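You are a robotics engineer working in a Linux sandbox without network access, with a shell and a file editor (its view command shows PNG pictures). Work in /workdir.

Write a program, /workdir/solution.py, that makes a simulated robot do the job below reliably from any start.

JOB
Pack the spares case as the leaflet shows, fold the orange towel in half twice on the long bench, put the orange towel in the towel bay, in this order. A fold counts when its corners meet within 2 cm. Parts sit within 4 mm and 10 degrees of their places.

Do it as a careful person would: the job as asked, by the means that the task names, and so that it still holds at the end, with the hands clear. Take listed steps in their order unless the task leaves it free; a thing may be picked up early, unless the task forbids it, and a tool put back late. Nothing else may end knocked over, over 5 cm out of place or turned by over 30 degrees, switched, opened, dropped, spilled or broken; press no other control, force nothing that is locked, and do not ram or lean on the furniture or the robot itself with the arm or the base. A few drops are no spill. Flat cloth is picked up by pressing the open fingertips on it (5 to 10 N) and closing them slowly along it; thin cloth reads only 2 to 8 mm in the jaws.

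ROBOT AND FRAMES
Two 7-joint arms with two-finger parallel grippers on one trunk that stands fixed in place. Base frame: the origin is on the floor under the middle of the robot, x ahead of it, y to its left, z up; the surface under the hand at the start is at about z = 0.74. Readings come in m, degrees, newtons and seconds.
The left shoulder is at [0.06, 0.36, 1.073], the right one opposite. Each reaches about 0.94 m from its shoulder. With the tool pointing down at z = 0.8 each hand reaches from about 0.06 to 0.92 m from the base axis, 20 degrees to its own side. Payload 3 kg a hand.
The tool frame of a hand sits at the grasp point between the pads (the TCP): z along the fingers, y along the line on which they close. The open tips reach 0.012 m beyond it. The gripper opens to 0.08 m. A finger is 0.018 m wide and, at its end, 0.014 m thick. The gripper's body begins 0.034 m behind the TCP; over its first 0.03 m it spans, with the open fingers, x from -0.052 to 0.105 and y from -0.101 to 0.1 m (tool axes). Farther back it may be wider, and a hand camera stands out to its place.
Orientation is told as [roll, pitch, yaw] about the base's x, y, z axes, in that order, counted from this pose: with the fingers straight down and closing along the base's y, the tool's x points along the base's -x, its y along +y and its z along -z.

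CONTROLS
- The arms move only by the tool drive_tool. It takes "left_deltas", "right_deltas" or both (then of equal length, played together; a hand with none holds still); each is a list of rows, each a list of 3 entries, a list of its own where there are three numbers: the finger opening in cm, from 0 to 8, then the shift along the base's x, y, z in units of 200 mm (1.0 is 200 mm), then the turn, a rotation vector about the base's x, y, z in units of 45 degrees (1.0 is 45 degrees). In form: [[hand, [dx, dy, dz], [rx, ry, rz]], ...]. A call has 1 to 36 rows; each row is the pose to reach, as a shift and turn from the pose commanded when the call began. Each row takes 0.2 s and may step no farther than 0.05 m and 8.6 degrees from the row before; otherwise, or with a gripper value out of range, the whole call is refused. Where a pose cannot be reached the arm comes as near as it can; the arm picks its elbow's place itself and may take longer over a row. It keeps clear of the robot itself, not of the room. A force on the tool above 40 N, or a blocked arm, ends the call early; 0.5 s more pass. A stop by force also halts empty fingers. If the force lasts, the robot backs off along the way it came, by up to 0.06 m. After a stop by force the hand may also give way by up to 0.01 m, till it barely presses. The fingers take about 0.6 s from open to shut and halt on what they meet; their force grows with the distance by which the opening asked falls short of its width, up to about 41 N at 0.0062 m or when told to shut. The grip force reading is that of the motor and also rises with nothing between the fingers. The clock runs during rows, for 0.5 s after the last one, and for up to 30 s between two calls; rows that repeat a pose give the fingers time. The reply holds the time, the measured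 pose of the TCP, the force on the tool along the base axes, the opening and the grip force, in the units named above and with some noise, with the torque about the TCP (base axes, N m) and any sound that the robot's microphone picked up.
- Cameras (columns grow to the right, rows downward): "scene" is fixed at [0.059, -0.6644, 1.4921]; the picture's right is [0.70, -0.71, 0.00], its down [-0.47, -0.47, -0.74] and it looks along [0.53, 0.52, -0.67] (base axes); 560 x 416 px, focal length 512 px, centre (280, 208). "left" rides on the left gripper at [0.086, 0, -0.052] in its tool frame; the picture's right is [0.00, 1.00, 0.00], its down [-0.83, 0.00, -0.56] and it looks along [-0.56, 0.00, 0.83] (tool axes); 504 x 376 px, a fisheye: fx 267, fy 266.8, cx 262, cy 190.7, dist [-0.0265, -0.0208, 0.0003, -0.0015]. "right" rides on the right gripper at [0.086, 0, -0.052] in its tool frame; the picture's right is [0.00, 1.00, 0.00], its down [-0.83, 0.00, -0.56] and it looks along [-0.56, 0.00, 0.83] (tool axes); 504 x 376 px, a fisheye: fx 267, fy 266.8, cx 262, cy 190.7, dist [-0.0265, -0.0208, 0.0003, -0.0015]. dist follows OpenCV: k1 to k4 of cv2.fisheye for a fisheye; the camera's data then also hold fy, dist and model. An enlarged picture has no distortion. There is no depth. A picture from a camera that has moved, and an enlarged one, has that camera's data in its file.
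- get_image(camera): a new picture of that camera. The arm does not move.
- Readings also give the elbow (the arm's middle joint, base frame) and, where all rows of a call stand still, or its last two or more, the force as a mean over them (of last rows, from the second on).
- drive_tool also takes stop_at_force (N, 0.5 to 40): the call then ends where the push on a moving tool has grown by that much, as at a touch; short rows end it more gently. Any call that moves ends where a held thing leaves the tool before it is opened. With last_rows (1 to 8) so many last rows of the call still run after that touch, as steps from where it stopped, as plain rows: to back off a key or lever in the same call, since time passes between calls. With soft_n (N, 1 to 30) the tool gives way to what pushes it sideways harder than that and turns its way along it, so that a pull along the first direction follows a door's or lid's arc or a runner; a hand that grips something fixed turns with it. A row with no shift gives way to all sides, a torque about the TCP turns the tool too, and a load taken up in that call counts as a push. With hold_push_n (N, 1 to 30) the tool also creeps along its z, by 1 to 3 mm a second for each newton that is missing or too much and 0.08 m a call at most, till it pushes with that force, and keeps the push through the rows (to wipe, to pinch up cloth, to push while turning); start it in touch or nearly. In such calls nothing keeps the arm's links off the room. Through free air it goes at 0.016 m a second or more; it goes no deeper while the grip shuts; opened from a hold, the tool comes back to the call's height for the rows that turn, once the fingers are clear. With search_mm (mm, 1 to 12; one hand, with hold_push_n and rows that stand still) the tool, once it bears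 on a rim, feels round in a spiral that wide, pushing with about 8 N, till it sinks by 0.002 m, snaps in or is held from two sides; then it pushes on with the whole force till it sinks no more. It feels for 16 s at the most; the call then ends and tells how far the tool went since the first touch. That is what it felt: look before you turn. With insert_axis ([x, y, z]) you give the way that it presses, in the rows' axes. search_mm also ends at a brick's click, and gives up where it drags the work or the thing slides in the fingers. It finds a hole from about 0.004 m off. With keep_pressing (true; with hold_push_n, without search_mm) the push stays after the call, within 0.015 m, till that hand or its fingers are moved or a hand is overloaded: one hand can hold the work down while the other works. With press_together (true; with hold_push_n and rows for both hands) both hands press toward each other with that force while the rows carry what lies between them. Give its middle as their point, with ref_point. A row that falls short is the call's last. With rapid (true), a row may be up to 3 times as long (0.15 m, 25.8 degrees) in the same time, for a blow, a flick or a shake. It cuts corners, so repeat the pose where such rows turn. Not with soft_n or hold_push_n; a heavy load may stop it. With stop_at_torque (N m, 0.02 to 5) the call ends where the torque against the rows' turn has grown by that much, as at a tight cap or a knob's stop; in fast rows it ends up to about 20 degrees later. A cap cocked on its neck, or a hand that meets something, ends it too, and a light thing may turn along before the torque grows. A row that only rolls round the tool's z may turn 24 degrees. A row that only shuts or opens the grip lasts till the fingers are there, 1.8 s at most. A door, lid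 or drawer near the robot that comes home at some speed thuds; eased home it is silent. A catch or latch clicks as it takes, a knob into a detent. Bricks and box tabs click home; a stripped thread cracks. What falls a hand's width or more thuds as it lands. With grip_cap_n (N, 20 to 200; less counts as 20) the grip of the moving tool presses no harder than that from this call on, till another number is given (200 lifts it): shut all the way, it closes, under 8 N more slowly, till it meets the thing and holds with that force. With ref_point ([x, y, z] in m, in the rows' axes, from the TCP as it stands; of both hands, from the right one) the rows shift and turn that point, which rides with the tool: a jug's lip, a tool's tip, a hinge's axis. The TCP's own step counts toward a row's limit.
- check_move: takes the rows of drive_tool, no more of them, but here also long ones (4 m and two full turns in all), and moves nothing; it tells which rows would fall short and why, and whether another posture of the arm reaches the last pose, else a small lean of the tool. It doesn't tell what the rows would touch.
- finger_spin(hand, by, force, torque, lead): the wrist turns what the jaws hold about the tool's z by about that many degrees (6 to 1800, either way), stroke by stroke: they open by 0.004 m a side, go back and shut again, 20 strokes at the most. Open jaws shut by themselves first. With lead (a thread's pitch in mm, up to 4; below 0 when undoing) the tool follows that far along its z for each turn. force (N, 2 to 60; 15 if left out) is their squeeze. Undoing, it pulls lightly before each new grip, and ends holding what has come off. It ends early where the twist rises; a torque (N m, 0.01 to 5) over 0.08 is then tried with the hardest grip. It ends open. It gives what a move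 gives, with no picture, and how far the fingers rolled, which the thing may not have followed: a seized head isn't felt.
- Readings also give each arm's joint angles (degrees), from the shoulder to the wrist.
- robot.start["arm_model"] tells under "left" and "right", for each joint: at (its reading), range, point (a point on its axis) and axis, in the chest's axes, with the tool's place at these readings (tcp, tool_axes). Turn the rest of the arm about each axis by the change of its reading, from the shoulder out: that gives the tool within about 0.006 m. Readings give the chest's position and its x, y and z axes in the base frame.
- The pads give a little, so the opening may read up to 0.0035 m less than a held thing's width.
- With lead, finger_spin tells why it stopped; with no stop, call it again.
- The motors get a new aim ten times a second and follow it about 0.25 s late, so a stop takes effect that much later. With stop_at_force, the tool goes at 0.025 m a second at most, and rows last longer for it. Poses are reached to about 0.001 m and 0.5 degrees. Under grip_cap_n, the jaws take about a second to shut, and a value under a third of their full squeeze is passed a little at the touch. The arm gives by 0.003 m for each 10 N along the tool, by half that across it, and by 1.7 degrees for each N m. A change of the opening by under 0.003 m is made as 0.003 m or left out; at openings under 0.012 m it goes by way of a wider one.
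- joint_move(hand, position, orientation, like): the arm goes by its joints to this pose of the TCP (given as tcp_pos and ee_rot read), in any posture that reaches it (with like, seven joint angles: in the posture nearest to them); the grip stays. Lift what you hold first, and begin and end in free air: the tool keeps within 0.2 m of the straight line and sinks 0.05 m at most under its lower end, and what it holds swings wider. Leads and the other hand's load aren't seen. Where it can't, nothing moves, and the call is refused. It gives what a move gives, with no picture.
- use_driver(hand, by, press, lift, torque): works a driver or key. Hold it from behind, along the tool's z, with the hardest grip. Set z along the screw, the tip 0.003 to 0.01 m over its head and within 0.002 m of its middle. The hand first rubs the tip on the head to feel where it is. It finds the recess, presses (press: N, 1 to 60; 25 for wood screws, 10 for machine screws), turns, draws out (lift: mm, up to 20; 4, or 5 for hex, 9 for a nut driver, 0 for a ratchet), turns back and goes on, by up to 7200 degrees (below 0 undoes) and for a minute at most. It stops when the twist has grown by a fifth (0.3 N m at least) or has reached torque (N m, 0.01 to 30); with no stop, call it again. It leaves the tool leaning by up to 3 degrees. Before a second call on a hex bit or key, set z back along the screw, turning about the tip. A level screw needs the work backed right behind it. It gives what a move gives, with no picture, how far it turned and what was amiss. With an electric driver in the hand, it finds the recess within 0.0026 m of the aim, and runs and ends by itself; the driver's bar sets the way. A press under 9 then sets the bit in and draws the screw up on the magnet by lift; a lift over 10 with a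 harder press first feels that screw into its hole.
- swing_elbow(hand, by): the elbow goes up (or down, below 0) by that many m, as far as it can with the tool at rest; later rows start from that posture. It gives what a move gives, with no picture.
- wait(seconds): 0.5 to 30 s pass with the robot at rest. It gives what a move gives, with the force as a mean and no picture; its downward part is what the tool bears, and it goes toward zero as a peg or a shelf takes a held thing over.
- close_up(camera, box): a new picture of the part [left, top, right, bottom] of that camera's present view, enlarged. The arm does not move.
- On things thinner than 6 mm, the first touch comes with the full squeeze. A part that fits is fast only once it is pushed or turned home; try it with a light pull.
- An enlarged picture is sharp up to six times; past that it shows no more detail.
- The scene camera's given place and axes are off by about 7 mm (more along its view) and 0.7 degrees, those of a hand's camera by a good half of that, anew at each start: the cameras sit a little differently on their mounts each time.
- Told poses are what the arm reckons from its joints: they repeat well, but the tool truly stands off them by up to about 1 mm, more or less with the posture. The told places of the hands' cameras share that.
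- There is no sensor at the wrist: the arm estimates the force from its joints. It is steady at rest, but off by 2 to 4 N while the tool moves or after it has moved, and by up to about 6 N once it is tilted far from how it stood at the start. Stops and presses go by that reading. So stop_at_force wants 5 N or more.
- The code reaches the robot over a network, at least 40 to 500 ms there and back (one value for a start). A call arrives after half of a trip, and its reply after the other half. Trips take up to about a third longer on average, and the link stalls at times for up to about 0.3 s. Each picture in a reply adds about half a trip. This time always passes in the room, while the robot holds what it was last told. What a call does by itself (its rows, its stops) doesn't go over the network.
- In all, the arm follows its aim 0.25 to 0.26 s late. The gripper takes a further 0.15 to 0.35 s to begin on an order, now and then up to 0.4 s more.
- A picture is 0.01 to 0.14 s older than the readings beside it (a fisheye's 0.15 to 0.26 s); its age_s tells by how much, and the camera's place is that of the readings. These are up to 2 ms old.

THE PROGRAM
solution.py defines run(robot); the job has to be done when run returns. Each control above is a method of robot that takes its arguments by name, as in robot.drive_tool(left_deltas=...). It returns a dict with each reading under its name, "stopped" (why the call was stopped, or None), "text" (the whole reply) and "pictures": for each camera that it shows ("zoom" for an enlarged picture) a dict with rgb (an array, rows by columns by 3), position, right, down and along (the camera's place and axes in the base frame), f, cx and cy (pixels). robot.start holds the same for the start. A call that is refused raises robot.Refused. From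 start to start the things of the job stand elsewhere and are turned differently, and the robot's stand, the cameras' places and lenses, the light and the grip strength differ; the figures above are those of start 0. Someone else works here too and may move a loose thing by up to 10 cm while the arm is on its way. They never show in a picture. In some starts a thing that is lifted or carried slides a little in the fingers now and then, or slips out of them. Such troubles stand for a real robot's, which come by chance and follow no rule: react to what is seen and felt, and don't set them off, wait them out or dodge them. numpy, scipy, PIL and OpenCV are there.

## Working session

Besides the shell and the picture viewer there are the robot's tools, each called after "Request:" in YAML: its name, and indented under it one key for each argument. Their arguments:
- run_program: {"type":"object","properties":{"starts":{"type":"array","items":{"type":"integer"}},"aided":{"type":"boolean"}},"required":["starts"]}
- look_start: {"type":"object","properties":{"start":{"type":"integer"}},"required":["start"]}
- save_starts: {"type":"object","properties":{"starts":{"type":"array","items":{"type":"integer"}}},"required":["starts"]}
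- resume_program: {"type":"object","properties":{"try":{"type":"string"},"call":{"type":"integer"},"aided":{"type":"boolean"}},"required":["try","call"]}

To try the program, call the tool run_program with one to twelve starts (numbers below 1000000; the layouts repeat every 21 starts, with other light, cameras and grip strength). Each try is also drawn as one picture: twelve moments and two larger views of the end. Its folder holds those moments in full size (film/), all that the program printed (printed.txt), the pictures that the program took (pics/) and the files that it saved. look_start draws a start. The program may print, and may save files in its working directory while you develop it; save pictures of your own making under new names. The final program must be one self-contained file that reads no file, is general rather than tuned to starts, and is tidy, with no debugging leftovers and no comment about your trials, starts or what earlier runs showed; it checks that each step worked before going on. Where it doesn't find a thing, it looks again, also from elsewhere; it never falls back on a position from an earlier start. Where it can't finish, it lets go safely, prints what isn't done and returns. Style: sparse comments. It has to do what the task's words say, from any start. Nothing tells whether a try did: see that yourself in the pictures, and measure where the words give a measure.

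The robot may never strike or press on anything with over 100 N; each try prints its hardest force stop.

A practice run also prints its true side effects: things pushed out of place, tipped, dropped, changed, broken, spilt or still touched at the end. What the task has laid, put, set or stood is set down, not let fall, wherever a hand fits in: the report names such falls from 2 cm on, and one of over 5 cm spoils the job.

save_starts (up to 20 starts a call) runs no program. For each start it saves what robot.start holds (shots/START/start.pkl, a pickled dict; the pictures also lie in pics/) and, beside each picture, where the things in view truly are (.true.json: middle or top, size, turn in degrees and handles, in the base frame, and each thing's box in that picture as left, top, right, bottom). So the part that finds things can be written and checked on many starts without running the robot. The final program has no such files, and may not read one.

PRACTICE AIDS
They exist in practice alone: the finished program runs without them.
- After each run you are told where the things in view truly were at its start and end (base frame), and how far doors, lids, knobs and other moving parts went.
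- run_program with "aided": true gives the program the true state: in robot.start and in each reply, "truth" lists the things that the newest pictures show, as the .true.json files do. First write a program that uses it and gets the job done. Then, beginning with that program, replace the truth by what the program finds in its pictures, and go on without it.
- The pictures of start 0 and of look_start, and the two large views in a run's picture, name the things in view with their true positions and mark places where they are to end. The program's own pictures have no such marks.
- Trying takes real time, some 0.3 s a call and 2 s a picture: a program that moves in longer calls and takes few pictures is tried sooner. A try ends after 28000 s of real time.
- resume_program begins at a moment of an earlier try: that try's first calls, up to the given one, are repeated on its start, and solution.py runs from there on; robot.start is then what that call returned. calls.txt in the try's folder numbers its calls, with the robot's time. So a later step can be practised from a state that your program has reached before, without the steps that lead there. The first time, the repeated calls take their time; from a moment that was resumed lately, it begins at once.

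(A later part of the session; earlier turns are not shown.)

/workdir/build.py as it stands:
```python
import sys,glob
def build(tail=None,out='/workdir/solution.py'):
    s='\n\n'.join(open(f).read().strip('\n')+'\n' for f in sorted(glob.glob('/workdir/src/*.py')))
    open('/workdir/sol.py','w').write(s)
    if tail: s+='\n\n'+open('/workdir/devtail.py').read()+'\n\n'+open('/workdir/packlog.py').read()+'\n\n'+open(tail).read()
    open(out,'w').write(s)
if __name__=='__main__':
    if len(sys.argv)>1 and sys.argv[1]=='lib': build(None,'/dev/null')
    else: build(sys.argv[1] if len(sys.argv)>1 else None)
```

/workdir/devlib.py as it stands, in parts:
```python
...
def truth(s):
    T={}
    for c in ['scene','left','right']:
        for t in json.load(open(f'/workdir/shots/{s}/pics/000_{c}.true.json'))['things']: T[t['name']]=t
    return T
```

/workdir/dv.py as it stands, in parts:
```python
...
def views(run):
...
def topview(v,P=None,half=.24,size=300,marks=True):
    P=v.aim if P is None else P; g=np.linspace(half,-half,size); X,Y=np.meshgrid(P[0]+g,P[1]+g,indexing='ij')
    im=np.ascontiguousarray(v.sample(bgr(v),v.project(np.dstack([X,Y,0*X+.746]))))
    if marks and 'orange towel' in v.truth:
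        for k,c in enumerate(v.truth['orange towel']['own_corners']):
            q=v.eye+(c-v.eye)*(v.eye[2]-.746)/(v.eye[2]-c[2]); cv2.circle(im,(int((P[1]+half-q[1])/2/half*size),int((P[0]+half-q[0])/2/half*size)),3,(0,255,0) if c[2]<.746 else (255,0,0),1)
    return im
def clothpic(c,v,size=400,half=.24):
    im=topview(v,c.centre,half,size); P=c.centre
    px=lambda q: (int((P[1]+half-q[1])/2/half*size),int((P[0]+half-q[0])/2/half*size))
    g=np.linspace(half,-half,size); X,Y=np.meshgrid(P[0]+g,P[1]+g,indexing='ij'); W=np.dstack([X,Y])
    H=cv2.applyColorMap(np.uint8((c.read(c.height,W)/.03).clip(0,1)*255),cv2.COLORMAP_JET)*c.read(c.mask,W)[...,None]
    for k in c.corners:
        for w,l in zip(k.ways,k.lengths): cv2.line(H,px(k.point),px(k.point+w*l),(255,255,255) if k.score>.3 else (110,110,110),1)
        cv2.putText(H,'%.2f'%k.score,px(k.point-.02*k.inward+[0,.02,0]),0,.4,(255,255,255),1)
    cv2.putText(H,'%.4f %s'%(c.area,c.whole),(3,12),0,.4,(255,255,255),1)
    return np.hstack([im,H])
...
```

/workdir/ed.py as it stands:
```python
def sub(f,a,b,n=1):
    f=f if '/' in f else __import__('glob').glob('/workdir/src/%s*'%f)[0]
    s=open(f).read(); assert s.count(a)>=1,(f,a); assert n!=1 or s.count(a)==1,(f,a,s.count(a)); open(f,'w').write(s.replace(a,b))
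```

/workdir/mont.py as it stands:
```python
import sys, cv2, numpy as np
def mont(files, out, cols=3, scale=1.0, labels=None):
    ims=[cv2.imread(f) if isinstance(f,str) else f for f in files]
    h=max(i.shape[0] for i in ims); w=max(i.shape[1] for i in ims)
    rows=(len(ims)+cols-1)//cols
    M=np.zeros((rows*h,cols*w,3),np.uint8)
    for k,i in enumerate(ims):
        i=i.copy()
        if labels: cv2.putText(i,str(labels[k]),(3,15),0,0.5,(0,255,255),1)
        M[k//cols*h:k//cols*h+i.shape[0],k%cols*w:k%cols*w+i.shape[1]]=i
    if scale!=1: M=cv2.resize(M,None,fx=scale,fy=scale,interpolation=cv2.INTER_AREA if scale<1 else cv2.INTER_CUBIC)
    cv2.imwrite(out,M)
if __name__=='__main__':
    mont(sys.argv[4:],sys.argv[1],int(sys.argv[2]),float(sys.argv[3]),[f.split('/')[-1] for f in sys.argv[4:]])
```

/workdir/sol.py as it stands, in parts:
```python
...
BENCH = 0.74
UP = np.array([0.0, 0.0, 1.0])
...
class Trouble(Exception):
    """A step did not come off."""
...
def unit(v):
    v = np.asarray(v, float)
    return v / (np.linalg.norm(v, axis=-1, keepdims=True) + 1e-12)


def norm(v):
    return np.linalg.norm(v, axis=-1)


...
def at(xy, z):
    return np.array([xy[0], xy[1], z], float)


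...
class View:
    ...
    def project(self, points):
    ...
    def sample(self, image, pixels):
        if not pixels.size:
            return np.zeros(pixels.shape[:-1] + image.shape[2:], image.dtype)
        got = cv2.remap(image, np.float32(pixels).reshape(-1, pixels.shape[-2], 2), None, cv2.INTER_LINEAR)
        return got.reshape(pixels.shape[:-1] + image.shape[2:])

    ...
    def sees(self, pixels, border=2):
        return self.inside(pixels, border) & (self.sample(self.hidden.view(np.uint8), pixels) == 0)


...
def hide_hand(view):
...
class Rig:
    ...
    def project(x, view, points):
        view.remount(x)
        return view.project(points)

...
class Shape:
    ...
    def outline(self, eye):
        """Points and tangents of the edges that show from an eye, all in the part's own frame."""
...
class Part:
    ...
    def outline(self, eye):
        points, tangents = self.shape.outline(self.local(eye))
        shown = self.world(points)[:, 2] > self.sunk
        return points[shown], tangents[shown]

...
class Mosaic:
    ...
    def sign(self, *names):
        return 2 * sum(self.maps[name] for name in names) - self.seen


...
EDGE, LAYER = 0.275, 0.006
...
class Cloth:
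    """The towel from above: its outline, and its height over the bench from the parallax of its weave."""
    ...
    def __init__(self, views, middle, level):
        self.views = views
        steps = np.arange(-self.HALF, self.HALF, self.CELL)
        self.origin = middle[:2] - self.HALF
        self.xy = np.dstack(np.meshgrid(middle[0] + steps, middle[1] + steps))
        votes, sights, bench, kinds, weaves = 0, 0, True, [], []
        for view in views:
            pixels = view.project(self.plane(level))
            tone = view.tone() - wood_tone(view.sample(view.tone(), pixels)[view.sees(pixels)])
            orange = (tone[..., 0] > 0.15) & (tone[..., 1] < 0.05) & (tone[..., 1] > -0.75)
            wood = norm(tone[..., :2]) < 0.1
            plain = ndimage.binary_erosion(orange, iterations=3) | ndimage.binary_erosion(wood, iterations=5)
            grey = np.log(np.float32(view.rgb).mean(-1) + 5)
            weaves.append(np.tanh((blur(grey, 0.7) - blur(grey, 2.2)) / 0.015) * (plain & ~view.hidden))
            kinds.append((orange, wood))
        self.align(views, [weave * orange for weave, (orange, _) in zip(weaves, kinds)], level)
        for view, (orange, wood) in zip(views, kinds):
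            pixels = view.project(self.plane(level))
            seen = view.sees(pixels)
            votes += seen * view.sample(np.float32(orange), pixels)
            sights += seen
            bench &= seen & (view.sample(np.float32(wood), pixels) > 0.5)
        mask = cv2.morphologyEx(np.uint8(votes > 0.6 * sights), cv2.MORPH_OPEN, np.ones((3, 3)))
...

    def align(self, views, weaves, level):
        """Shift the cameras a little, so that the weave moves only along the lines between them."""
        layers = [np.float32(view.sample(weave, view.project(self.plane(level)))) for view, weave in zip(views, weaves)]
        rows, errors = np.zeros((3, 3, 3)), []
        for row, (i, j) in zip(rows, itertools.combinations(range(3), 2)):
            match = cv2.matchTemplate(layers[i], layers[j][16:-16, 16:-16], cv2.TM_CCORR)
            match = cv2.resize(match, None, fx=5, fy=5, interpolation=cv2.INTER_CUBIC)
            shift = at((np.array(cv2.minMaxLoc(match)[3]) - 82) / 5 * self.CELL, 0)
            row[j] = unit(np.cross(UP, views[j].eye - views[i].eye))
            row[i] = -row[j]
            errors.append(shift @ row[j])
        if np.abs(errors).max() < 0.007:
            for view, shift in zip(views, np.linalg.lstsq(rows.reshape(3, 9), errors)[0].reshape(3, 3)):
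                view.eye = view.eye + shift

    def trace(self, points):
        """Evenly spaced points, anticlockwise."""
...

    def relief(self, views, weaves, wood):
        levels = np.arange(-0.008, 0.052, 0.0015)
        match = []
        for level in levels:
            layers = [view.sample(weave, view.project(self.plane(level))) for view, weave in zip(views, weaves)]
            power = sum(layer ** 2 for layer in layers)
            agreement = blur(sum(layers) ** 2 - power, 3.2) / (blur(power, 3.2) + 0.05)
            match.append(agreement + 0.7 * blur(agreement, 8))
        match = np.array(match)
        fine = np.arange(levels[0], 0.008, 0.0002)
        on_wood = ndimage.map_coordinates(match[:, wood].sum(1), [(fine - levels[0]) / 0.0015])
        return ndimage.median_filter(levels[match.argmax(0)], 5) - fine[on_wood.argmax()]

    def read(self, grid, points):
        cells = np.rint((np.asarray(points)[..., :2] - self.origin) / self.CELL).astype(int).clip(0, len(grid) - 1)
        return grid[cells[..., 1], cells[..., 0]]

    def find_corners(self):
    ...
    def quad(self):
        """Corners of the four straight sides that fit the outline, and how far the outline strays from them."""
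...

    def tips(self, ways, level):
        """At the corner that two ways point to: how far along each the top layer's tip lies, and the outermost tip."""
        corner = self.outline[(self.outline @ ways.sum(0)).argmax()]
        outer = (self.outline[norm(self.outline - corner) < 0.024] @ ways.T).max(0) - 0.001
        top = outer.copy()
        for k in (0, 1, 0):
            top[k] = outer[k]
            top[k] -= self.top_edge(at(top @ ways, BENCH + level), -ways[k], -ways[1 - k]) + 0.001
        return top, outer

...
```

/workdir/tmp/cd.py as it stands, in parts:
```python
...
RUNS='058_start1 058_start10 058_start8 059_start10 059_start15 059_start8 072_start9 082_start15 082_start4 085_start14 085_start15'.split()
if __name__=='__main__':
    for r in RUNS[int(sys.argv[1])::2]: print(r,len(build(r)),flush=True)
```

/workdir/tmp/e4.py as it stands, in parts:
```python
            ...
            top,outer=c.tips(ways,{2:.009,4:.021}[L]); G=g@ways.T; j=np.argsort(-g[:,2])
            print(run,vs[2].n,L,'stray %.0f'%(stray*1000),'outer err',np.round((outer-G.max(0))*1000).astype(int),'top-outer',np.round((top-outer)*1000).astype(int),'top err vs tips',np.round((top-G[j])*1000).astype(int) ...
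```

```bash
cd /workdir && cat exp_u.py; cat ul.sh; cat devtail.py; for r in 063 064 066 067 068 069 070 071; do for d in runs/${r}_*; do echo "== $d"; cut -c1-230 $d/log.txt | head -14; done; done 2>/dev/null | head -120
```

```text
import os
PREC=0
def nextpar():
    Q=eval(open('/workdir/tmp/queue.txt').read())
    for i,q in enumerate(Q):
        try: os.mkdir('/workdir/tmp/q/%d'%i); return q
        except FileExistsError: pass
def true_site(robot):
    robot.get_image(camera='scene')
    T=robot.T; S=lambda n,half,k='centre': Slab(T[n][k],T[n]['yaw'],half) if n in T else None
    return Site(S('long bench',BENCH_HALF,'top'),S('spares board',BOARD_HALF),S('yellow spares case',CASE_HALF),S('spares leaflet',LEAFLET_HALF),{})
def shot(robot,P,half=55):
    u,v=View(robot.scene).project(P).astype(int).tolist()
    z=robot.close_up(camera='scene',box=[u-half,v-half,u+half,v+half])['pictures']['zoom']; cv2.imwrite('s%03d.jpg'%robot.n,z['rgb'][:,:,::-1])
def cs(robot):
    r=robot.get_image(camera='scene'); robot.scene=r['pictures']['scene']
    if not any(t['name']=='orange towel' for t in r['truth']): robot.get_image(camera='left')
    return np.array(robot.T['orange towel']['own_corners'])
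class Strip:
    """truth: frame with x along way (toward the stationary end), y toward the open side"""
    def __init__(s,robot,toward_robot=True):
        s.robot=robot; C=cs(robot); o=np.argsort(C[:,0]*(1 if toward_robot else -1)); st,mv=o[:2],o[2:]
        st=st[np.argsort(C[st,2])]; mv=mv[np.argsort(-C[mv,2])]; s.order=np.r_[st,mv]
        s.way=unit((C[st].mean(0)-C[mv].mean(0))*[1,1,0]); s.side=np.cross(UP,s.way); s.side*=np.sign((C.mean(0)-robot.T['orange towel']['centre'])@s.side)
        s.o=at(C[st[0]],BENCH); s.F=np.array([s.way,s.side,UP]).T
    def st(s,tag,rig=None,pic=False,at_=-.08):
        C=cs(s.robot)[s.order]; Q=(C-s.o)@s.F*1000
        log(tag,' '.join('(%d %d %d)'%tuple(np.round(q)) for q in Q),'MAX %d'%norm(Q[:,None,:2]-Q[:,:2]).max(),rig and [rig.opening(h) for h in SIDE])
        if pic: shot(s.robot,s.o+at_*s.way-.06*s.side+.02*UP,65)
        return C
def shift_top(tw,S,C,q):
    rig=tw.rig; way,side=S.way,S.side; a,b=at(C[1],BENCH),at(C[2],BENCH)
    spots=[a-q['inset']*way-q['deep']*side,b+q['inset']*way-q['deep']*side]
    poses,_,_=tw.pinch_poses([(spots[0],-way),(spots[1],way)],q['sw'])
    tw.pinch(poses,q['sw'],.012,q['spress'],0,-side); S.st(' top pinched',rig)
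    P0={h:rig.pose(h) for h in SIDE}; h=q['lift']
    stops=[(0,h-.025,-.008),(q['s'],h-.025,-.008),(q['s'],q['low']-.025,0)]
    rig.move_both({k:[(p+s*way+z*UP+y*side,poses[k][1]) for s,z,y in stops] for k,(p,R) in P0.items()},pace=.4,rest=1); S.st(' top laid',rig,q.get('pics'),-.137)
    tw.let_flop({k:(rig.pose(k)[0],poses[k][1]) for k in SIDE},side,.044); return S.st('shifted',rig)
def end_poses(middle,way,span,roll):
    across=np.cross(UP,way)*np.sign(way[0])
    return {hand:(middle+side*span/2*across,turn(np.radians(roll)*np.cross(UP,way))@tool(heading(-side*across),-12)) for hand,side in SIDE.items()}
def f2(tw,S,C,q):
    rig=tw.rig; way,side=S.way,S.side
    far=at(C[0],BENCH)-.067*side+.002*way; near=at(C[3],BENCH)-.067*side-.002*way; span=.09
    poses=end_poses(near+q['in2']*way+.018*UP,way,span,q['roll0'])
    rig.gather(poses,q['w']); rig.move_both({h:[(at(p,SAFE),R),(p+.03*UP,R),(p+.012*UP,R)] for h,(p,R) in poses.items()},q['w'],rest=1)
    w=q['w']; openings=np.r_[[w]*6,np.arange(w,.016,-q.get('step',.006)),[0]*4]
    shifts=np.minimum(w-np.r_[w,openings[:-1]],w-.01)/2
    dips=turn(np.radians(q['dip'])*np.minimum(shifts/(w/2-.01),1)[:,None]**1.5*np.cross(UP,way))
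    rig.drive({h:[(p+.006*UP+s*way*q.get('comp',1),dp@R,g) for g,s,dp in zip(openings,shifts,dips)] for h,(p,R) in poses.items()},hold_push_n=q['press'])
    S.st(' shut',rig)
    rig.move_both({h:[(rig.pose(h)[0]+.03*UP+.012*way,R)] for h,(p,R) in poses.items()},grip=0,rest=2)
    C=S.st(' pinched',rig); log('   tips rel tcp',(C[2:]-rig.pose('left')[0])@S.F*1000)
    if q.get('track',1): far=at(C[0],BENCH)-.067*side+.002*way
    start=(rig.pose('left')[0]+rig.pose('right')[0])/2; end=far-q['short']*way+q['z']*UP
    t=np.linspace(0,1,7)[1:,None]
    arc=start+(.3-.3*np.cos(np.pi*t)+.4*t)*(end-start)+q['arc']*np.sin(np.pi*t)*UP
    arc=[end_poses(m,way,span,q['roll0']+k*(q['roll']-q['roll0'])) for m,k in zip(arc,t[:,0])]
    r=rig.move_both({h:[s[h] for s in arc] for h in SIDE},rest=1); S.st(' laid %s'%r,rig,q.get('pics'))
    openings=np.r_[np.linspace(.014,q['open'],5),q['open'],q['open']]; shifts=np.r_[0,openings[:-1]-.008]
    rig.drive({h:[(p+s*(q['go']*way+q['rise']*UP),R,g) for s,g in zip(shifts,openings)] for h,(p,R) in arc[-1].items()})
    rig.move_both({h:[(rig.pose(h)[0]+.07*UP,R)] for h,(p,R) in arc[-1].items()},rest=2)
    return S.st('END',rig,True)
D0=dict(s=0,inset=.022,deep=.03,sw=.04,spress=6,lift=.035,low=.006, in2=.025,roll0=-8,dip=-11,w=.06,press=12,spine=0,short=.04,z=.044,arc=.062,roll=30,open=.05,go=.45,rise=.25,back=True)
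def run(robot):
    robot=spy(robot); rig=Rig(robot); site=true_site(robot); site.towel=np.zeros((1,3)); tw=Towel(rig,site)
    d=nextpar(); q={**D0,**d}; log(d); S=Strip(robot,q['back']); C=S.st('start')
    if q['s']: C=shift_top(tw,S,C,q)
    f2(tw,S,C,q)
#!/bin/bash
for r in "$@"; do echo "== $r"; grep -v ' pinch \|unwind' /workdir/runs/$r*/log.txt | cut -c1-170; done
import pickle, time, sys
class Spy:
    """dev: logs calls, keeps truth, pickles views"""
    def __init__(s,r):
        s.r=r; s.start=r.start; s.Refused=r.Refused; s.T={}; s.n=0; s.upd(r.start)
        if not all(h in (r.start.get('pictures') or {}) for h in SIDE):
            got=[s.upd(r.get_image(camera=h)) for h in SIDE]; s.n=3; s.start={**r.wait(seconds=.5),'pictures':{**got[0]['pictures'],**got[1]['pictures']}}
    def upd(s,r):
        s.time=r.get('time_s',getattr(s,'time',0))
        for t in r.get('truth') or []: s.T[t['name']]=t
        return r
    def __getattr__(s,name):
        def f(**kw):
            r=s.upd(getattr(s.r,name)(**kw)); s.n+=1
            if name=='drive_tool':
                o={k:v for k,v in kw.items() if 'deltas' not in k}
                print(s.n,r['time_s'],round(time.time()-T0),[(h[0],len(kw[h+'_deltas']),r[h+'_tcp_pos'],r[h+'_ee_rot'],r[h+'_wrist_force'],r[h+'_opening'],r[h+'_grip_force'],r[h+'_joint angles']) for h in SIDE if h+'_deltas' in kw],o,r['stopped'] or '',[l for l in r['text'].split('\n') if 'sound' in l or 'short' in l or 'heard' in l] or '',file=CALLS,flush=True)
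            return r
        return f
CALLS=open('drive.txt','w'); LOG=open('log.txt','w'); VIEWS=open('views.pkl','wb'); SPY=[None]; T0=time.time()
def log(*a):
    with np.printoptions(precision=4 if "PREC" not in globals() else PREC,suppress=True,linewidth=200): print('[%d]'%SPY[0].n,*a,file=LOG,flush=True)
def spy(robot):
    SPY[0]=Spy(robot); return SPY[0]
_look=Rig.look
def _look2(self,hand,centre=None,radius=None,*a,**k):
    v=_look(self,hand,centre,radius,*a,**k); d=dict(v.data); d['rgb']=cv2.imencode('.jpg',v.rgb,[1,97,cv2.IMWRITE_JPEG_SAMPLING_FACTOR,cv2.IMWRITE_JPEG_SAMPLING_FACTOR_444])[1]
    v.n=SPY[0].n
    pickle.dump(dict(n=v.n,data=d,hand=hand,tool=v.tool,opening=v.opening,mount=self.mount[hand].copy(),centre=centre,radius=radius,truth=dict(SPY[0].T),by=sys._getframe(1).f_code.co_name),VIEWS); VIEWS.flush()
    return v
Rig.look=_look2
== runs/063_start9
[4] {'short': 0.04}
[6] start (0 0 3) (0 2 10) (-276 1 13) (-276 2 3) MAX 276 None
[8]   unwind right True [ 38  33 -19  95  26  63 -97] -> [  1  35  26  95  -2  59 -80] 2.3s
[11]  shut (-9 1 3) (-9 2 9) (-231 -2 15) (-228 -6 5) MAX 222 [0.0081, 0.0084]
[13]  pinched (-3 0 3) (-3 1 9) (-216 -2 39) (-215 -6 29) MAX 212 [0.0078, 0.0078]
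[13]    tips rel tcp [[ -2.  20.  -3.]
 [ -1.  16. -13.]]
[15]  laid None (-3 1 3) (-4 2 10) (-45 -3 43) (-52 -7 32) MAX 49 [0.0073, 0.0076]
[18] END (-3 1 3) (-4 3 9) (18 0 18) (-5 -4 27) MAX 23 [0.0502, 0.0497]
== runs/064_start9
[4] {'w': 0.07, 'in2': 0.03, 'roll0': -6, 'short': 0.045, 'open': 0.06}
[6] start (0 0 3) (0 2 10) (-276 1 13) (-276 2 3) MAX 276 None
[8]   unwind right True [ 39  31 -19  98  26  59 -98] -> [ -3  34  30  99  -4  56 -79] 2.4s
[11]  shut (-3 -1 3) (-3 0 9) (-225 -2 14) (-223 -4 7) MAX 222 [0.0103, 0.0081]
[13]  pinched (-2 -1 3) (-2 -1 9) (-210 -1 40) (-207 -3 32) MAX 208 [0.0086, 0.0081]
[13]    tips rel tcp [[ -5.  22.  -2.]
 [ -3.  20. -10.]]
[15]  laid None (-3 0 3) (-3 1 10) (-49 -3 44) (-55 -4 35) MAX 51 [0.0081, 0.0078]
[18] END (-3 0 3) (-3 1 8) (20 -2 17) (-2 -5 27) MAX 23 [0.0602, 0.0605]
== runs/066_start9
[3] {'pics': 1}
[5] start (0 0 3) (0 2 10) (-276 1 13) (-276 2 3) MAX 276 None
[5] hand left -74.98163936884934
[10]  pinched (-4 1 3) (-5 2 9) (-241 -11 36) (-240 -12 29) MAX 237 [0.0081, 0.0799]
[13]  laid None (-4 1 3) (-5 2 9) (-74 -5 49) (-77 -4 43) MAX 72 [0.0076, 0.0799]
[17] END (-4 1 3) (-5 2 9) (5 -6 16) (-20 0 26) MAX 25 [0.0497, 0.0799]
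== runs/067_start9
[3] {'pics': 1} {}
[5] start (0 0 5) (7 -267 5) (-270 -270 6) (-272 0 4) MAX 386 None
[7]   unwind left True [ 32  36 -22  92  15  59 -83] -> [ 10  34   6  93  -3  57 -72] 2.5s
[8]   unwind right True [ 26  35 -12  92   9  57 -80] -> [ 14  34   2  92   0  57 -75] 1.4s
[12]  pinched (1 0 4) (-4 -221 40) (-266 -224 31) (-273 -1 3) MAX 348 [0.0143, 0.0067]
[14]  laid None (1 1 4) (0 -59 46) (-260 -57 41) (-273 -2 4) MAX 278 [0.0054, 0.0067]
[18] F1 (0 3 3) (14 5 9) (-260 13 3) (-274 -2 4) MAX 288 [0.0505, 0.05]
[19] hand right 1.0531126323238078
[21]   unwind left True [  99   24 -140  141   18   59  -53] -> [-39 -18   1 142   1  56 -39] 5.1s
[25]  pinched (3 2 3) (17 4 9) (-245 7 42) (-245 -27 24) MAX 263 [0.0505, 0.007]
[27]  laid None (4 2 3) (18 4 9) (-8 16 40) (-69 -15 50) MAX 88 [0.0505, 0.0067]
[30] END (4 2 3) (18 4 10) (1 17 15) (-3 2 22) MAX 21 [0.0505, 0.0505]
== runs/068_start9
[4] {'w': 0.04, 'in2': 0.037, 'roll0': 0, 'dip': 0}
[7]   unwind left True [ 34  32 -22  99  14  52 -83] -> [  7  30  10  99  -6  51 -71] 1.9s
[8]   unwind right True [ 27  31 -12  98   8  52 -79] -> [  7  31  11  98  -7  52 -70] 1.7s
[15] FWD l g4.3 j-0 e-10 lat7 z29 r g4.1 j-0 e-74 lat-7 z16 A moved [ 3. -2.]
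== runs/069_start9
[4] {'w': 0.05, 'in2': 0.022}
[7]   unwind left True [ 32  36 -21  92  15  59 -83] -> [ 10  34   6  93  -3  57 -73] 1.9s
[8]   unwind right True [ 26  36 -12  90   9  58 -80] -> [ 14  35   2  90   0  58 -74] 1.4s
[15] FWD l g4.3 j2 e-9 lat2 z3 r g3.8 j-1 e-9 lat-3 z5 A moved [ 1. -2.]
[18]   unwind left True [ 160   11 -132  152   11   36  -71] -> [ 28  -7  -2 153  -3  35 -61] 4.7s
[19]   unwind right True [ 160    9 -131  152   10   36  -71] -> [ 32  -6  -6 151  -3  35 -62] 4.6s
[23]   SHORT carry [('right', 'row 9: the arm is stretched; short by 0.005 m and 1.0 degrees')]
[24]   SHORT cyc [('right', 'row 1: the arm is stretched; short by 0.004 m and 1.0 degrees')]
[26] back l g4.6 j1 e4 lat1 z10 r g4.3 j-1 e6 lat2 z7 A moved [5. 8.]
[26] {'w': 0.05, 'in2': 0.022}
[35] FWD l g3.0 j-2 e-7 lat1 z3 r g4.1 j-1 e-14 lat3 z5 A moved [-6. -5.]
[38]   unwind left True [ 160    9 -132  151    9   36  -70] -> [ 29  -7  -3 152  -3  35 -61] 4.6s
[39]   unwind right True [ 161    8 -133  152    9   32  -72] -> [ 28  -6  -2 152  -3  31 -63] 4.7s
[43]   SHORT carry [('left', 'row 10: the arm is stretched; short by 0.009 m and 1.0 degrees'), ('right', 'row 10: the arm is stretched; short by 0.012 m and 2.0 degrees')]
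== runs/070_start9
[4] {'w': 0.04, 'in2': 0.022, 'roll0': 0, 'dip': 0}
[7]   unwind left True [ 33  34 -22  95  14  54 -83] -> [ 10  32   6  96  -4  52 -72] 1.7s
[8]   unwind right True [ 27  33 -13  95   9  53 -80] -> [ 11  33   6  94  -4  53 -72] 1.6s
[15] FWD l g4.3 j2 e10 lat5 z6 r g4.3 j2 e-8 lat3 z3 A moved [ 1. -5.]
[18]   unwind left True [ 156   12 -127  152   14   43  -69] -> [ 28  -8  -1 152   0  42 -58] 4.8s
[19]   unwind right True [ 159   11 -130  153   15   35  -79] -> [ 29  -7  -3 153  -1  35 -68] 4.6s
[23]   SHORT carry [('right', 'row 10: the arm is stretched; short by 0.015 m and 2.0 degrees')]
[24]   SHORT cyc [('right', 'row 1: the arm is stretched; short by 0.014 m and 2.0 degrees')]
[26] back l g4.3 j-1 e1 lat6 z10 r g4.6 j-2 e7 lat4 z8 A moved [8. 3.]
[26] {'w': 0.04, 'in2': 0.022, 'roll0': 0, 'dip': 0}
[28]   SHORT gather [('right', 'row 1: the arm is stretched; short by 0.022 m and 0.0 degrees')]
[29]   unwind left True [ 12  66   7  42   4 101 -68] -> [ 10  33   4  94  -3  53 -74] 2.4s
[30]   unwind right True [ 19  76   6  26   3 107 -73] -> [ 14  36   4  89  -2  55 -72] 2.7s
[37] FWD l g4.3 j2 e19 lat9 z7 r g3.8 j3 e14 lat6 z7 A moved [ -4. -19.]
== runs/071_start9
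```

```bash
cd /workdir && grep -l "top_edge\|\.tips(" tmp/*.py; cat > tmp/c3.py <<'EOF'
import sys; sys.path.insert(0,'/workdir')
from dv import *
ims=[];labs=[]
for a in sys.argv[1:]:
    run,ns=a.split(':'); V=[v for v in views(run) if v.by=='look']
    for n in map(int,ns.split(',')):
        vs=[v for v in V if v.n<=n][-3:]
        C=np.array(vs[2].truth['orange towel']['own_corners'])
        print(vs[0].rgb.shape,vs[0].focal)
        D=sol.norm(C[:,None]-C)+np.eye(4); i,j=np.unravel_index(D.argmin(),D.shape); rest=[k for k in range(4) if k not in(i,j)]
        for pair in ([i,j],rest):
            P=C[pair].mean(0)
            for v in vs: ims.append(topview(v,P,.06,250)); labs.append('%s %d'%(run[-2:],n))
mont(ims,'/workdir/tmp/o.png',6,1,labs)
EOF
python3 tmp/c3.py 099_start9:431 099_start13:397 099_start19:580
```

```text
tmp/60_cloth_old.py
tmp/60_cloth_v085.py
tmp/70_towel_old.py
tmp/70_towel_v085.py
tmp/e4.py
tmp/e6.py
tmp/v3.py
(504, 504, 3) [424.2 424.2]
(504, 504, 3) [425.5 425.5]
(504, 504, 3) [425.5 425.5]
```

View /workdir/tmp/o.png

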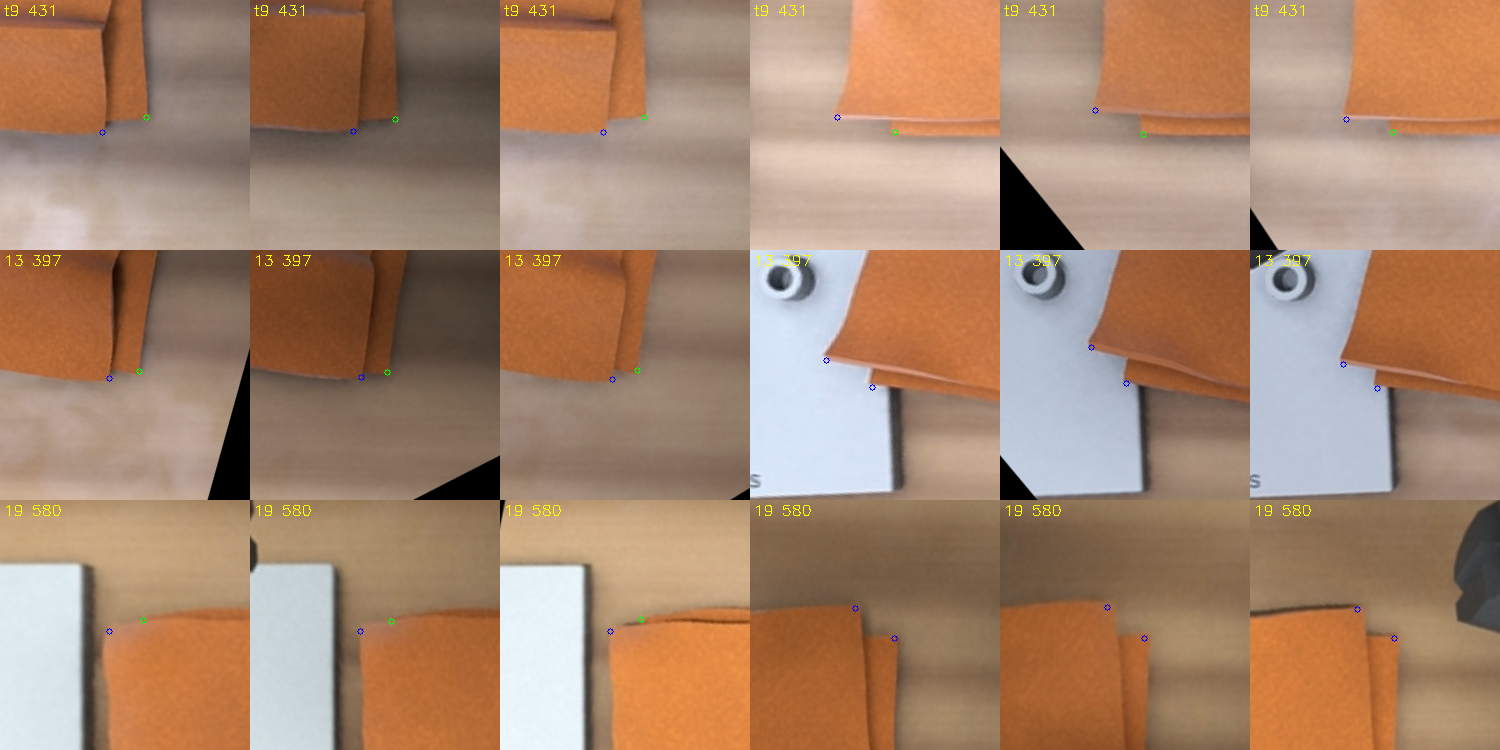

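```bash
cd /workdir && cat tmp/e6.py; ls tmp/*.pkl; python3 tmp/c2.py 099_start19:580,289 099_start9:582,465
```

```text
import sys; sys.path.insert(0,'/workdir')
from dv import *
from sol import *
E=pickle.load(open('/workdir/tmp/edges2.pkl','rb')); err=[]
for run,n,kind,vs,o,inw,al,t,C in E:
    c=Cloth.__new__(Cloth); c.views=vs; err.append((c.top_edge(o,inw,al)-t)*1000)
err=np.array(err); bad=np.abs(err)>4.5; print(err[~bad].mean(),err[~bad].std(),[(E[i][0][1:3],E[i][1],int(err[i])) for i in np.nonzero(bad)[0]])
ims=[];labs=[]
for run,n,kind,vs,C in pickle.load(open('/workdir/tmp/edges.pkl','rb')):
    if (run[:3],n) in (('072',58),('058',385),('059',179)):
        for v in vs: hide_hand(v)
        c=Cloth(vs,vs[0].aim,.0168)
        g=np.linspace(.13,-.13,260); X,Y=np.meshgrid(c.centre[0]+g,c.centre[1]+g,indexing='ij'); W=np.dstack([X,Y,0*X+.768]); L=[]
        for v in vs:
            grey=np.log(np.float32(v.rgb).mean(-1)+5); w=blur(grey,.7)-blur(grey,2.2); L.append(v.sample(w,v.project(W))); ims.append(cv2.cvtColor(np.uint8((128+L[-1]*5000).clip(0,255)),cv2.COLOR_GRAY2BGR)); labs.append('%.2f %.2f'%(v.eye[2]-.74,norm(v.eye-c.centre)/v.focal[0]*1000))
        for i,j in ((0,1),(0,2),(1,2)):
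            r=cv2.matchTemplate(L[i][75:-75,75:-75],L[j][90:-90,90:-90],cv2.TM_CCOEFF_NORMED); k=np.unravel_index(r.argmax(),r.shape); d=-(np.array(k)-15)*1.; b=unit((vs[j].eye-vs[i].eye)[:2]); print(run,i,j,'peak %.2f along %.1f across %.1f'%(r.max(),d@b,d@[-b[1],b[0]]))
        ims.append(cv2.applyColorMap(np.uint8((c.read(c.height,W)/.05).clip(0,1)*255),cv2.COLORMAP_JET)*c.read(c.mask,W)[...,None]); labs.append(run)
mont(ims,'/workdir/tmp/o.png',4,1.1,labs)
tmp/cal.pkl
tmp/cl_058_start1.pkl
tmp/cl_058_start10.pkl
tmp/cl_058_start8.pkl
tmp/cl_059_start10.pkl
tmp/cl_059_start15.pkl
tmp/cl_059_start8.pkl
tmp/cl_072_start9.pkl
tmp/cl_082_start15.pkl
tmp/cl_082_start4.pkl
tmp/cl_085_start14.pkl
tmp/cl_085_start15.pkl
tmp/cols.pkl
tmp/edges.pkl
tmp/edges2.pkl
tmp/found.pkl
tmp/held.pkl
tmp/labels.pkl
tmp/sites.pkl
```

View /workdir/tmp/o.png

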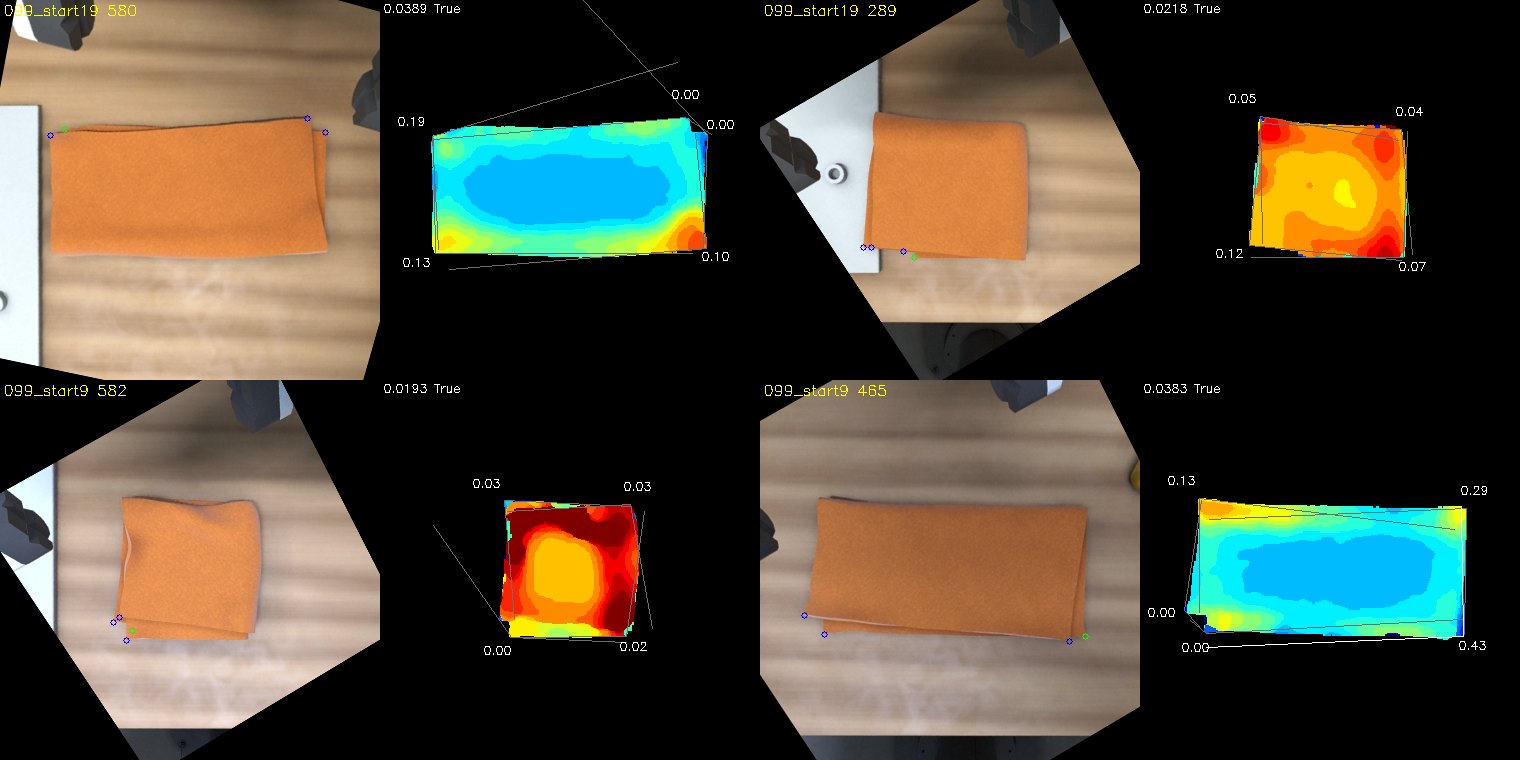

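```bash
cd /workdir && cat > tmp/mk3.py <<'EOF'
import sys; sys.path.insert(0,'/workdir')
from dv import *
from sol import *
import os
out='/workdir/tmp/ds'; os.makedirs(out,exist_ok=True)
for run in sorted(glob.glob('/workdir/runs/*')):
    k=int(os.path.basename(run)[:3])
    if k<int(sys.argv[1]) or not os.path.exists(run+'/views.pkl') or not os.path.getsize(run+'/views.pkl'): continue
    try: V=[v for v in views(run) if v.by=='look']
    except Exception as e: continue
    for i in range(0,len(V)-2,3):
        vs=V[i:i+3]; T=vs[2].truth.get('orange towel')
        if not T or vs[0].radius not in (.2,.15): continue
        C=np.array(T['own_corners']); D=np.sort(norm(C[:,None,:2]-C[:,:2])[np.triu_indices(4,1)])
        kind='stack' if D[-1]<.08 else 'strip' if D[1]<.08 and D[2]>.22 else None
        if not kind: continue
        for v in vs: hide_hand(v); v.maps={}
        c=Cloth(vs,vs[0].aim,.0042*(2 if kind=='strip' else 4))
        for v in vs: v.maps={}; v.data=None; v.truth=None
        pickle.dump((kind,c,C,np.array(T['centre'])),open('%s/%s_%d.pkl'%(out,os.path.basename(run),vs[2].n),'wb')); print(os.path.basename(run),vs[2].n,kind,np.round(D*1000))
EOF
python3 build.py lib; time python3 tmp/mk3.py 58 | awk '{print $1,$2,$3}' | tr '\n' ';'; du -sh tmp/ds
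```

```text
058_start1 325 strip;058_start1 335 strip;058_start1 350 stack;058_start1 365 stack;058_start1 385 stack;058_start8 519 strip;058_start8 534 stack;058_start8 550 stack;059_start10 97 strip;059_start10 113 stack;059_start10 129 stack;059_start10 144 stack;059_start10 159 stack;059_start10 179 stack;072_start9 28 strip;072_start9 44 stack;072_start9 58 stack;080_start9 11 stack;080_start9 25 stack;081_start9 11 stack;081_start9 25 stack;082_start4 675 strip;082_start4 687 strip;085_start14 300 strip;085_start14 367 strip;085_start14 415 strip;085_start14 427 stack;085_start15 442 strip;085_start15 457 stack;085_start15 538 strip;086_start9 90 strip;086_start9 105 stack;086_start9 119 stack;093_start0 645 strip;093_start20 435 strip;093_start20 447 stack;093_start20 467 stack;099_start13 312 strip;099_start13 397 strip;099_start19 274 strip;099_start19 289 stack;099_start19 580 strip;099_start9 431 strip;099_start9 465 strip;099_start9 568 strip;099_start9 582 stack;340M	tmp/ds
real	1m0.510s
user	1m2.700s
sys	0m2.308s
```

```bash
cd /workdir && cat > tmp/ev.py <<'EOF'
import sys; sys.path.insert(0,'/workdir')
from dv import *
from sol import *
import os
def cases():
    for f in sorted(glob.glob('/workdir/tmp/ds/*.pkl')):
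        kind,c,C,mid=pickle.load(open(f,'rb')); name=os.path.basename(f)[:-4].replace('start','')
        q=c.quad()[0]; e=unit(q[1]-q[0])+unit(q[2]-q[3]); e=unit(e); ax=np.array([e,np.cross(UP,e)])
        if kind=='strip':
            D=norm(C[:,None]-C)+np.eye(4); i,j=np.unravel_index(D.argmin(),D.shape); groups=[[i,j],[k for k in range(4) if k not in (i,j)]]
        else: groups=[[0,1,2,3]]
        for g in groups:
            P=C[g]; ways=ax*np.sign(ax@(P.mean(0)-c.centre))[:,None]; P=P[np.argsort(P[:,2])]
            lv=1.5*LAYER if kind=='strip' else 3.5*LAYER+(.005 if P[0,2]>.7465 else 0)
            yield name,kind,c,ways,P,lv
mm=lambda a: np.round(np.asarray(a)*1000).astype(int).tolist()
if __name__=='__main__':
    E=[]
    for name,kind,c,ways,P,lv in cases():
        top,outer=c.tips(ways,lv)[:2]; T=P@ways.T; e=top-T[-1]; eo=outer-T.max(0); E.append(np.r_[e,eo])
        if np.abs(e).max()>.0045 or np.abs(eo).max()>.0045: print(name,kind,'top err',mm(e),'outer err',mm(eo),'true rel top',mm(T[:-1]-T[-1]),'z',mm(P[:,2]-BENCH))
    E=np.array(E)*1000; ok=np.abs(E)<4.5; print(len(E),ok.mean(0),[(round(E[ok[:,k],k].mean(),1),round(E[ok[:,k],k].std(),1)) for k in range(4)])
EOF
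python3 tmp/ev.py
```

```text
058_1_325 strip top err [-5, 6] outer err [-4, 3] true rel top [[-4, 3]] z [4, 11]
058_8_519 strip top err [24, -10] outer err [-2, -8] true rel top [[27, -11]] z [3, 5]
058_8_550 stack top err [-2, -8] outer err [2, -2] true rel top [[-18, 2], [1, 23], [8, -6]] z [3, 3, 7, 56]
059_10_113 stack top err [0, -5] outer err [0, -3] true rel top [[4, 20], [3, 25], [1, 21]] z [4, 9, 15, 24]
059_10_129 stack top err [-1, -2] outer err [0, -5] true rel top [[-5, -20], [-8, 20], [-5, -16]] z [3, 3, 8, 21]
059_10_159 stack top err [-3, -2] outer err [-1, -5] true rel top [[-9, -28], [-7, 18], [-12, -24]] z [3, 3, 7, 17]
080_9_11 stack top err [5, 0] outer err [-2, 0] true rel top [[3, 0], [7, 11], [7, 14]] z [3, 7, 15, 24]
081_9_11 stack top err [5, 0] outer err [-2, 0] true rel top [[3, 0], [7, 11], [7, 14]] z [3, 7, 15, 24]
085_14_300 strip top err [18, 15] outer err [3, 4] true rel top [[18, 13]] z [3, 4]
085_14_300 strip top err [3, 14] outer err [8, -1] true rel top [[39, 25]] z [3, 24]
085_14_367 strip top err [-59, 4] outer err [2, 7] true rel top [[-10, -6]] z [6, 14]
085_14_367 strip top err [1, 2] outer err [-17, 3] true rel top [[19, -27]] z [3, 12]
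085_14_427 stack top err [-1, 4] outer err [0, -9] true rel top [[-6, 15], [-3, -5], [16, 3]] z [3, 3, 12, 20]
093_20_467 stack top err [15, 54] outer err [-6, -3] true rel top [[3, 43], [6, 28], [12, 13]] z [10, 14, 20, 25]
099_13_312 strip top err [0, -17] outer err [-3, 0] true rel top [[12, 33]] z [3, 30]
099_13_312 strip top err [7, 0] outer err [-6, -1] true rel top [[-5, 62]] z [3, 15]
099_13_397 strip top err [-59, 0] outer err [1, -3] true rel top [[-6, 13]] z [3, 9]
099_13_397 strip top err [-1, 10] outer err [-4, 10] true rel top [[10, -10]] z [12, 27]
099_19_289 stack top err [-1, 6] outer err [-11, -5] true rel top [[11, -40], [5, -28], [2, 12]] z [3, 7, 11, 19]
099_19_580 strip top err [12, -1] outer err [-1, -2] true rel top [[-13, 7]] z [3, 7]
099_9_431 strip top err [5, -63] outer err [-2, -2] true rel top [[21, -7]] z [3, 7]
099_9_431 strip top err [4, -2] outer err [4, -5] true rel top [[-15, 8]] z [3, 18]
099_9_465 strip top err [-2, 0] outer err [-11, 3] true rel top [[19, -17]] z [6, 15]
099_9_568 strip top err [-2, -2] outer err [-5, -3] true rel top [[-15, 21]] z [3, 6]
099_9_582 stack top err [-3, 4] outer err [-3, -5] true rel top [[16, -7], [7, 12], [24, -6]] z [3, 9, 16, 25]
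68 [0.83823529 0.83823529 0.89705882 0.86764706] [(np.float64(-0.4), np.float64(1.6)), (np.float64(0.2), np.float64(1.9)), (np.float64(-0.6), np.float64(1.7)), (np.float64(-0.5), np.float64(2.0))]
```

```bash
cd /workdir && cp src/60_cloth.py tmp/60_cloth_v099.py && cp src/70_towel.py tmp/70_towel_v099.py && python3 - <<'EOF'
from ed import sub
sub('60','''        votes, sights, bench, kinds, weaves = 0, 0, True, [], []
''','''        self.oranges, woods, weaves = [], [], []
''')
s=open('src/60_cloth.py').read()
a=s.index("            kinds.append((orange, wood))"); b=s.index("    def align(")
s=s[:a]+'''            self.oranges.append(np.float32(orange))
            woods.append(np.float32(wood))
        self.align(views, [weave * orange for weave, orange in zip(weaves, self.oranges)], level)
        self.mask, self.outline = self.silhouette(level)
        sighted = ndimage.binary_erosion(self.seen(level).any(0))
        self.whole = not (ndimage.binary_dilation(self.mask, iterations=3) & ~sighted).any()
        self.centre = at(self.xy[self.mask].mean(0), BENCH)
        bench = (self.seen(level) & (self.layers(woods, level) > 0.5)).all(0)
        self.height = self.relief(weaves, ndimage.binary_erosion(bench, iterations=16))
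        self.corners = self.find_corners()

    def plane(self, height):
        return np.dstack([self.xy, np.full(self.xy.shape[:2], BENCH + height)])

    def layers(self, images, level):
        """One image for each view, laid on a plane."""
        return np.array([view.sample(image, view.project(self.plane(level))) for view, image in zip(self.views, images)])

    def seen(self, level):
        return np.array([view.sees(view.project(self.plane(level))) for view in self.views])

    def silhouette(self, level):
        """The towel's mask and outline, if its edge lies at this level."""
        seen = self.seen(level)
        mask = np.uint8((seen * self.layers(self.oranges, level)).sum(0) > 0.6 * seen.sum(0))
        contours, _ = cv2.findContours(cv2.morphologyEx(mask, cv2.MORPH_OPEN, np.ones((3, 3))), cv2.RETR_EXTERNAL,
                                       cv2.CHAIN_APPROX_NONE)
        contour = max(contours, key=cv2.contourArea, default=None)
        if contour is None or cv2.contourArea(contour) * self.CELL ** 2 < 0.004:
            raise Trouble("the towel is not in sight")
        return cv2.drawContours(0 * mask, [contour], 0, 1, -1) > 0, self.trace(self.origin + contour[:, 0] * self.CELL)

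'''+s[b:]
s=s.replace('''        layers = [np.float32(view.sample(weave, view.project(self.plane(level)))) for view, weave in zip(views, weaves)]
''','''        layers = np.float32(self.layers(weaves, level))
''').replace('def relief(self, views, weaves, wood)','def relief(self, weaves, wood)').replace('''            layers = [view.sample(weave, view.project(self.plane(level))) for view, weave in zip(views, weaves)]
''','''            layers = self.layers(weaves, level)
''')
a=s.index("    def tips(self")
s=s[:a]+'''    def rim(self, ways, level):
        """The outline round the corner that two ways point to, reckoned along them."""
        line = self.silhouette(level)[1] @ ways.T - 0.001
        return line[norm(line - line[line.sum(1).argmax()]) < 0.032]

    def tips(self, ways, level):
        """At the corner that two ways point to: the tip of the top layer, which should lie at a level, how far
        lower layers stick out from under it, and their outline."""
        lower, height = self.rim(ways, 0.5 * level), level
        patch = np.array(list(itertools.product((0.006, 0.011, 0.016), repeat=2)))
        for _ in range(2):
            outer = self.rim(ways, height).max(0)
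            top = outer.copy()
            for k in (0, 1, 0):
                top[k] = outer[k]
                top[k] -= self.top_edge(at(top @ ways, BENCH + height), -ways[k], -ways[1 - k]) + 0.001
            height = np.median(self.read(self.height, (top - patch) @ ways)) - LAYER / 2
            height = np.clip(height, level - LAYER, level + 0.025)
        if np.median(self.read(self.height, (top - patch - 0.012) @ ways)) < 0.7 * level + 0.002:
            top -= 0.04
        return top, np.where(outer - top > 0.004, np.maximum(lower.max(0) - top, 0), 0), lower

    def top_edge(self, origin, inward, along):
        """How far inward from a point the edge of the top layer lies: the first sharp line met on the way out."""
        depths, slants = np.arange(0.05, -0.016, -0.0005), np.linspace(-0.35, 0.35, 15)
        run = np.linspace(0.006, 0.034, 40)
        points = origin + (depths[:, None] + slants[:, None, None] * run)[..., None] * inward + run[:, None] * along
        power = 0
        for view in self.views:
            tone = view.sample(view.tone(), view.project(points)).mean(2)
            fine, broad = (ndimage.gaussian_filter1d(tone, width, axis=1, order=1) for width in (1.2, 3))
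            power += ndimage.maximum_filter1d(((fine - broad) ** 2).sum(-1), 3, axis=1)
        strength = np.sqrt(power.max(0))
        peaks = (strength == ndimage.maximum_filter1d(strength, 11)) & (strength > 4 * np.percentile(strength, 35))
        return max(depths[peaks & (depths < 0.034) & (depths > -0.005)], default=-0.001)
'''
open('src/60_cloth.py','w').write(s)
EOF
grep -n "\.area" src/*.py; python3 build.py lib
cat > tmp/re3.py <<'EOF'
import sys; sys.path.insert(0,'/workdir')
from dv import *
from sol import *
for f in sorted(glob.glob('/workdir/tmp/ds/*.pkl')):
    kind,c,C,mid=pickle.load(open(f,'rb')); vs=c.views
    c=Cloth(vs,vs[0].aim,.0042*(2 if kind=='strip' else 4))
    for v in vs: v.maps={}
    pickle.dump((kind,c,C,mid),open(f,'wb'))
EOF
python3 tmp/re3.py; sed -i 's/top,outer=c.tips(ways,lv)\[:2\];/top,by=c.tips(ways,lv)[:2]; outer=top+by;/' tmp/ev.py; sed -i "s/'%.4f %s'%(c.area,c.whole)/'%s'%c.whole/" dv.py; python3 tmp/ev.py
```

```text
058_1_325 strip top err [-5, 6] outer err [-5, 3] true rel top [[-4, 3]] z [4, 11]
058_8_519 strip top err [25, -10] outer err [-2, -1] true rel top [[27, -11]] z [3, 5]
058_8_534 stack top err [-32, -7] outer err [-1, 0] true rel top [[-16, 39], [11, 29], [8, 34]] z [4, 6, 21, 23]
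058_8_550 stack top err [-2, -11] outer err [4, -1] true rel top [[-18, 2], [1, 23], [8, -6]] z [3, 3, 7, 56]
059_10_113 stack top err [0, -5] outer err [-4, -4] true rel top [[4, 20], [3, 25], [1, 21]] z [4, 9, 15, 24]
080_9_25 stack top err [1, 0] outer err [5, 4] true rel top [[7, -5], [13, 7], [16, 8]] z [8, 10, 19, 27]
085_14_300 strip top err [14, 14] outer err [6, 1] true rel top [[18, 13]] z [3, 4]
085_14_300 strip top err [35, 8] outer err [11, 0] true rel top [[39, 25]] z [3, 24]
085_14_367 strip top err [1, 2] outer err [-7, 2] true rel top [[19, -27]] z [3, 12]
085_14_427 stack top err [0, 3] outer err [2, -12] true rel top [[-6, 15], [-3, -5], [16, 3]] z [3, 3, 12, 20]
093_20_467 stack top err [4, 39] outer err [2, -4] true rel top [[3, 43], [6, 28], [12, 13]] z [10, 14, 20, 25]
099_13_312 strip top err [-15, 33] outer err [-2, 0] true rel top [[12, 33]] z [3, 30]
099_13_312 strip top err [-11, 27] outer err [-11, -1] true rel top [[-5, 62]] z [3, 15]
099_13_397 strip top err [-2, 5] outer err [-2, 5] true rel top [[10, -10]] z [12, 27]
099_19_289 stack top err [-1, 7] outer err [-12, -5] true rel top [[11, -40], [5, -28], [2, 12]] z [3, 7, 11, 19]
099_9_582 stack top err [-3, 4] outer err [-3, -8] true rel top [[16, -7], [7, 12], [24, -6]] z [3, 9, 16, 25]
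68 [0.89705882 0.82352941 0.89705882 0.94117647] [(np.float64(-0.5), np.float64(1.6)), (np.float64(0.1), np.float64(1.9)), (np.float64(-0.7), np.float64(1.8)), (np.float64(-0.3), np.float64(2.0))]
```

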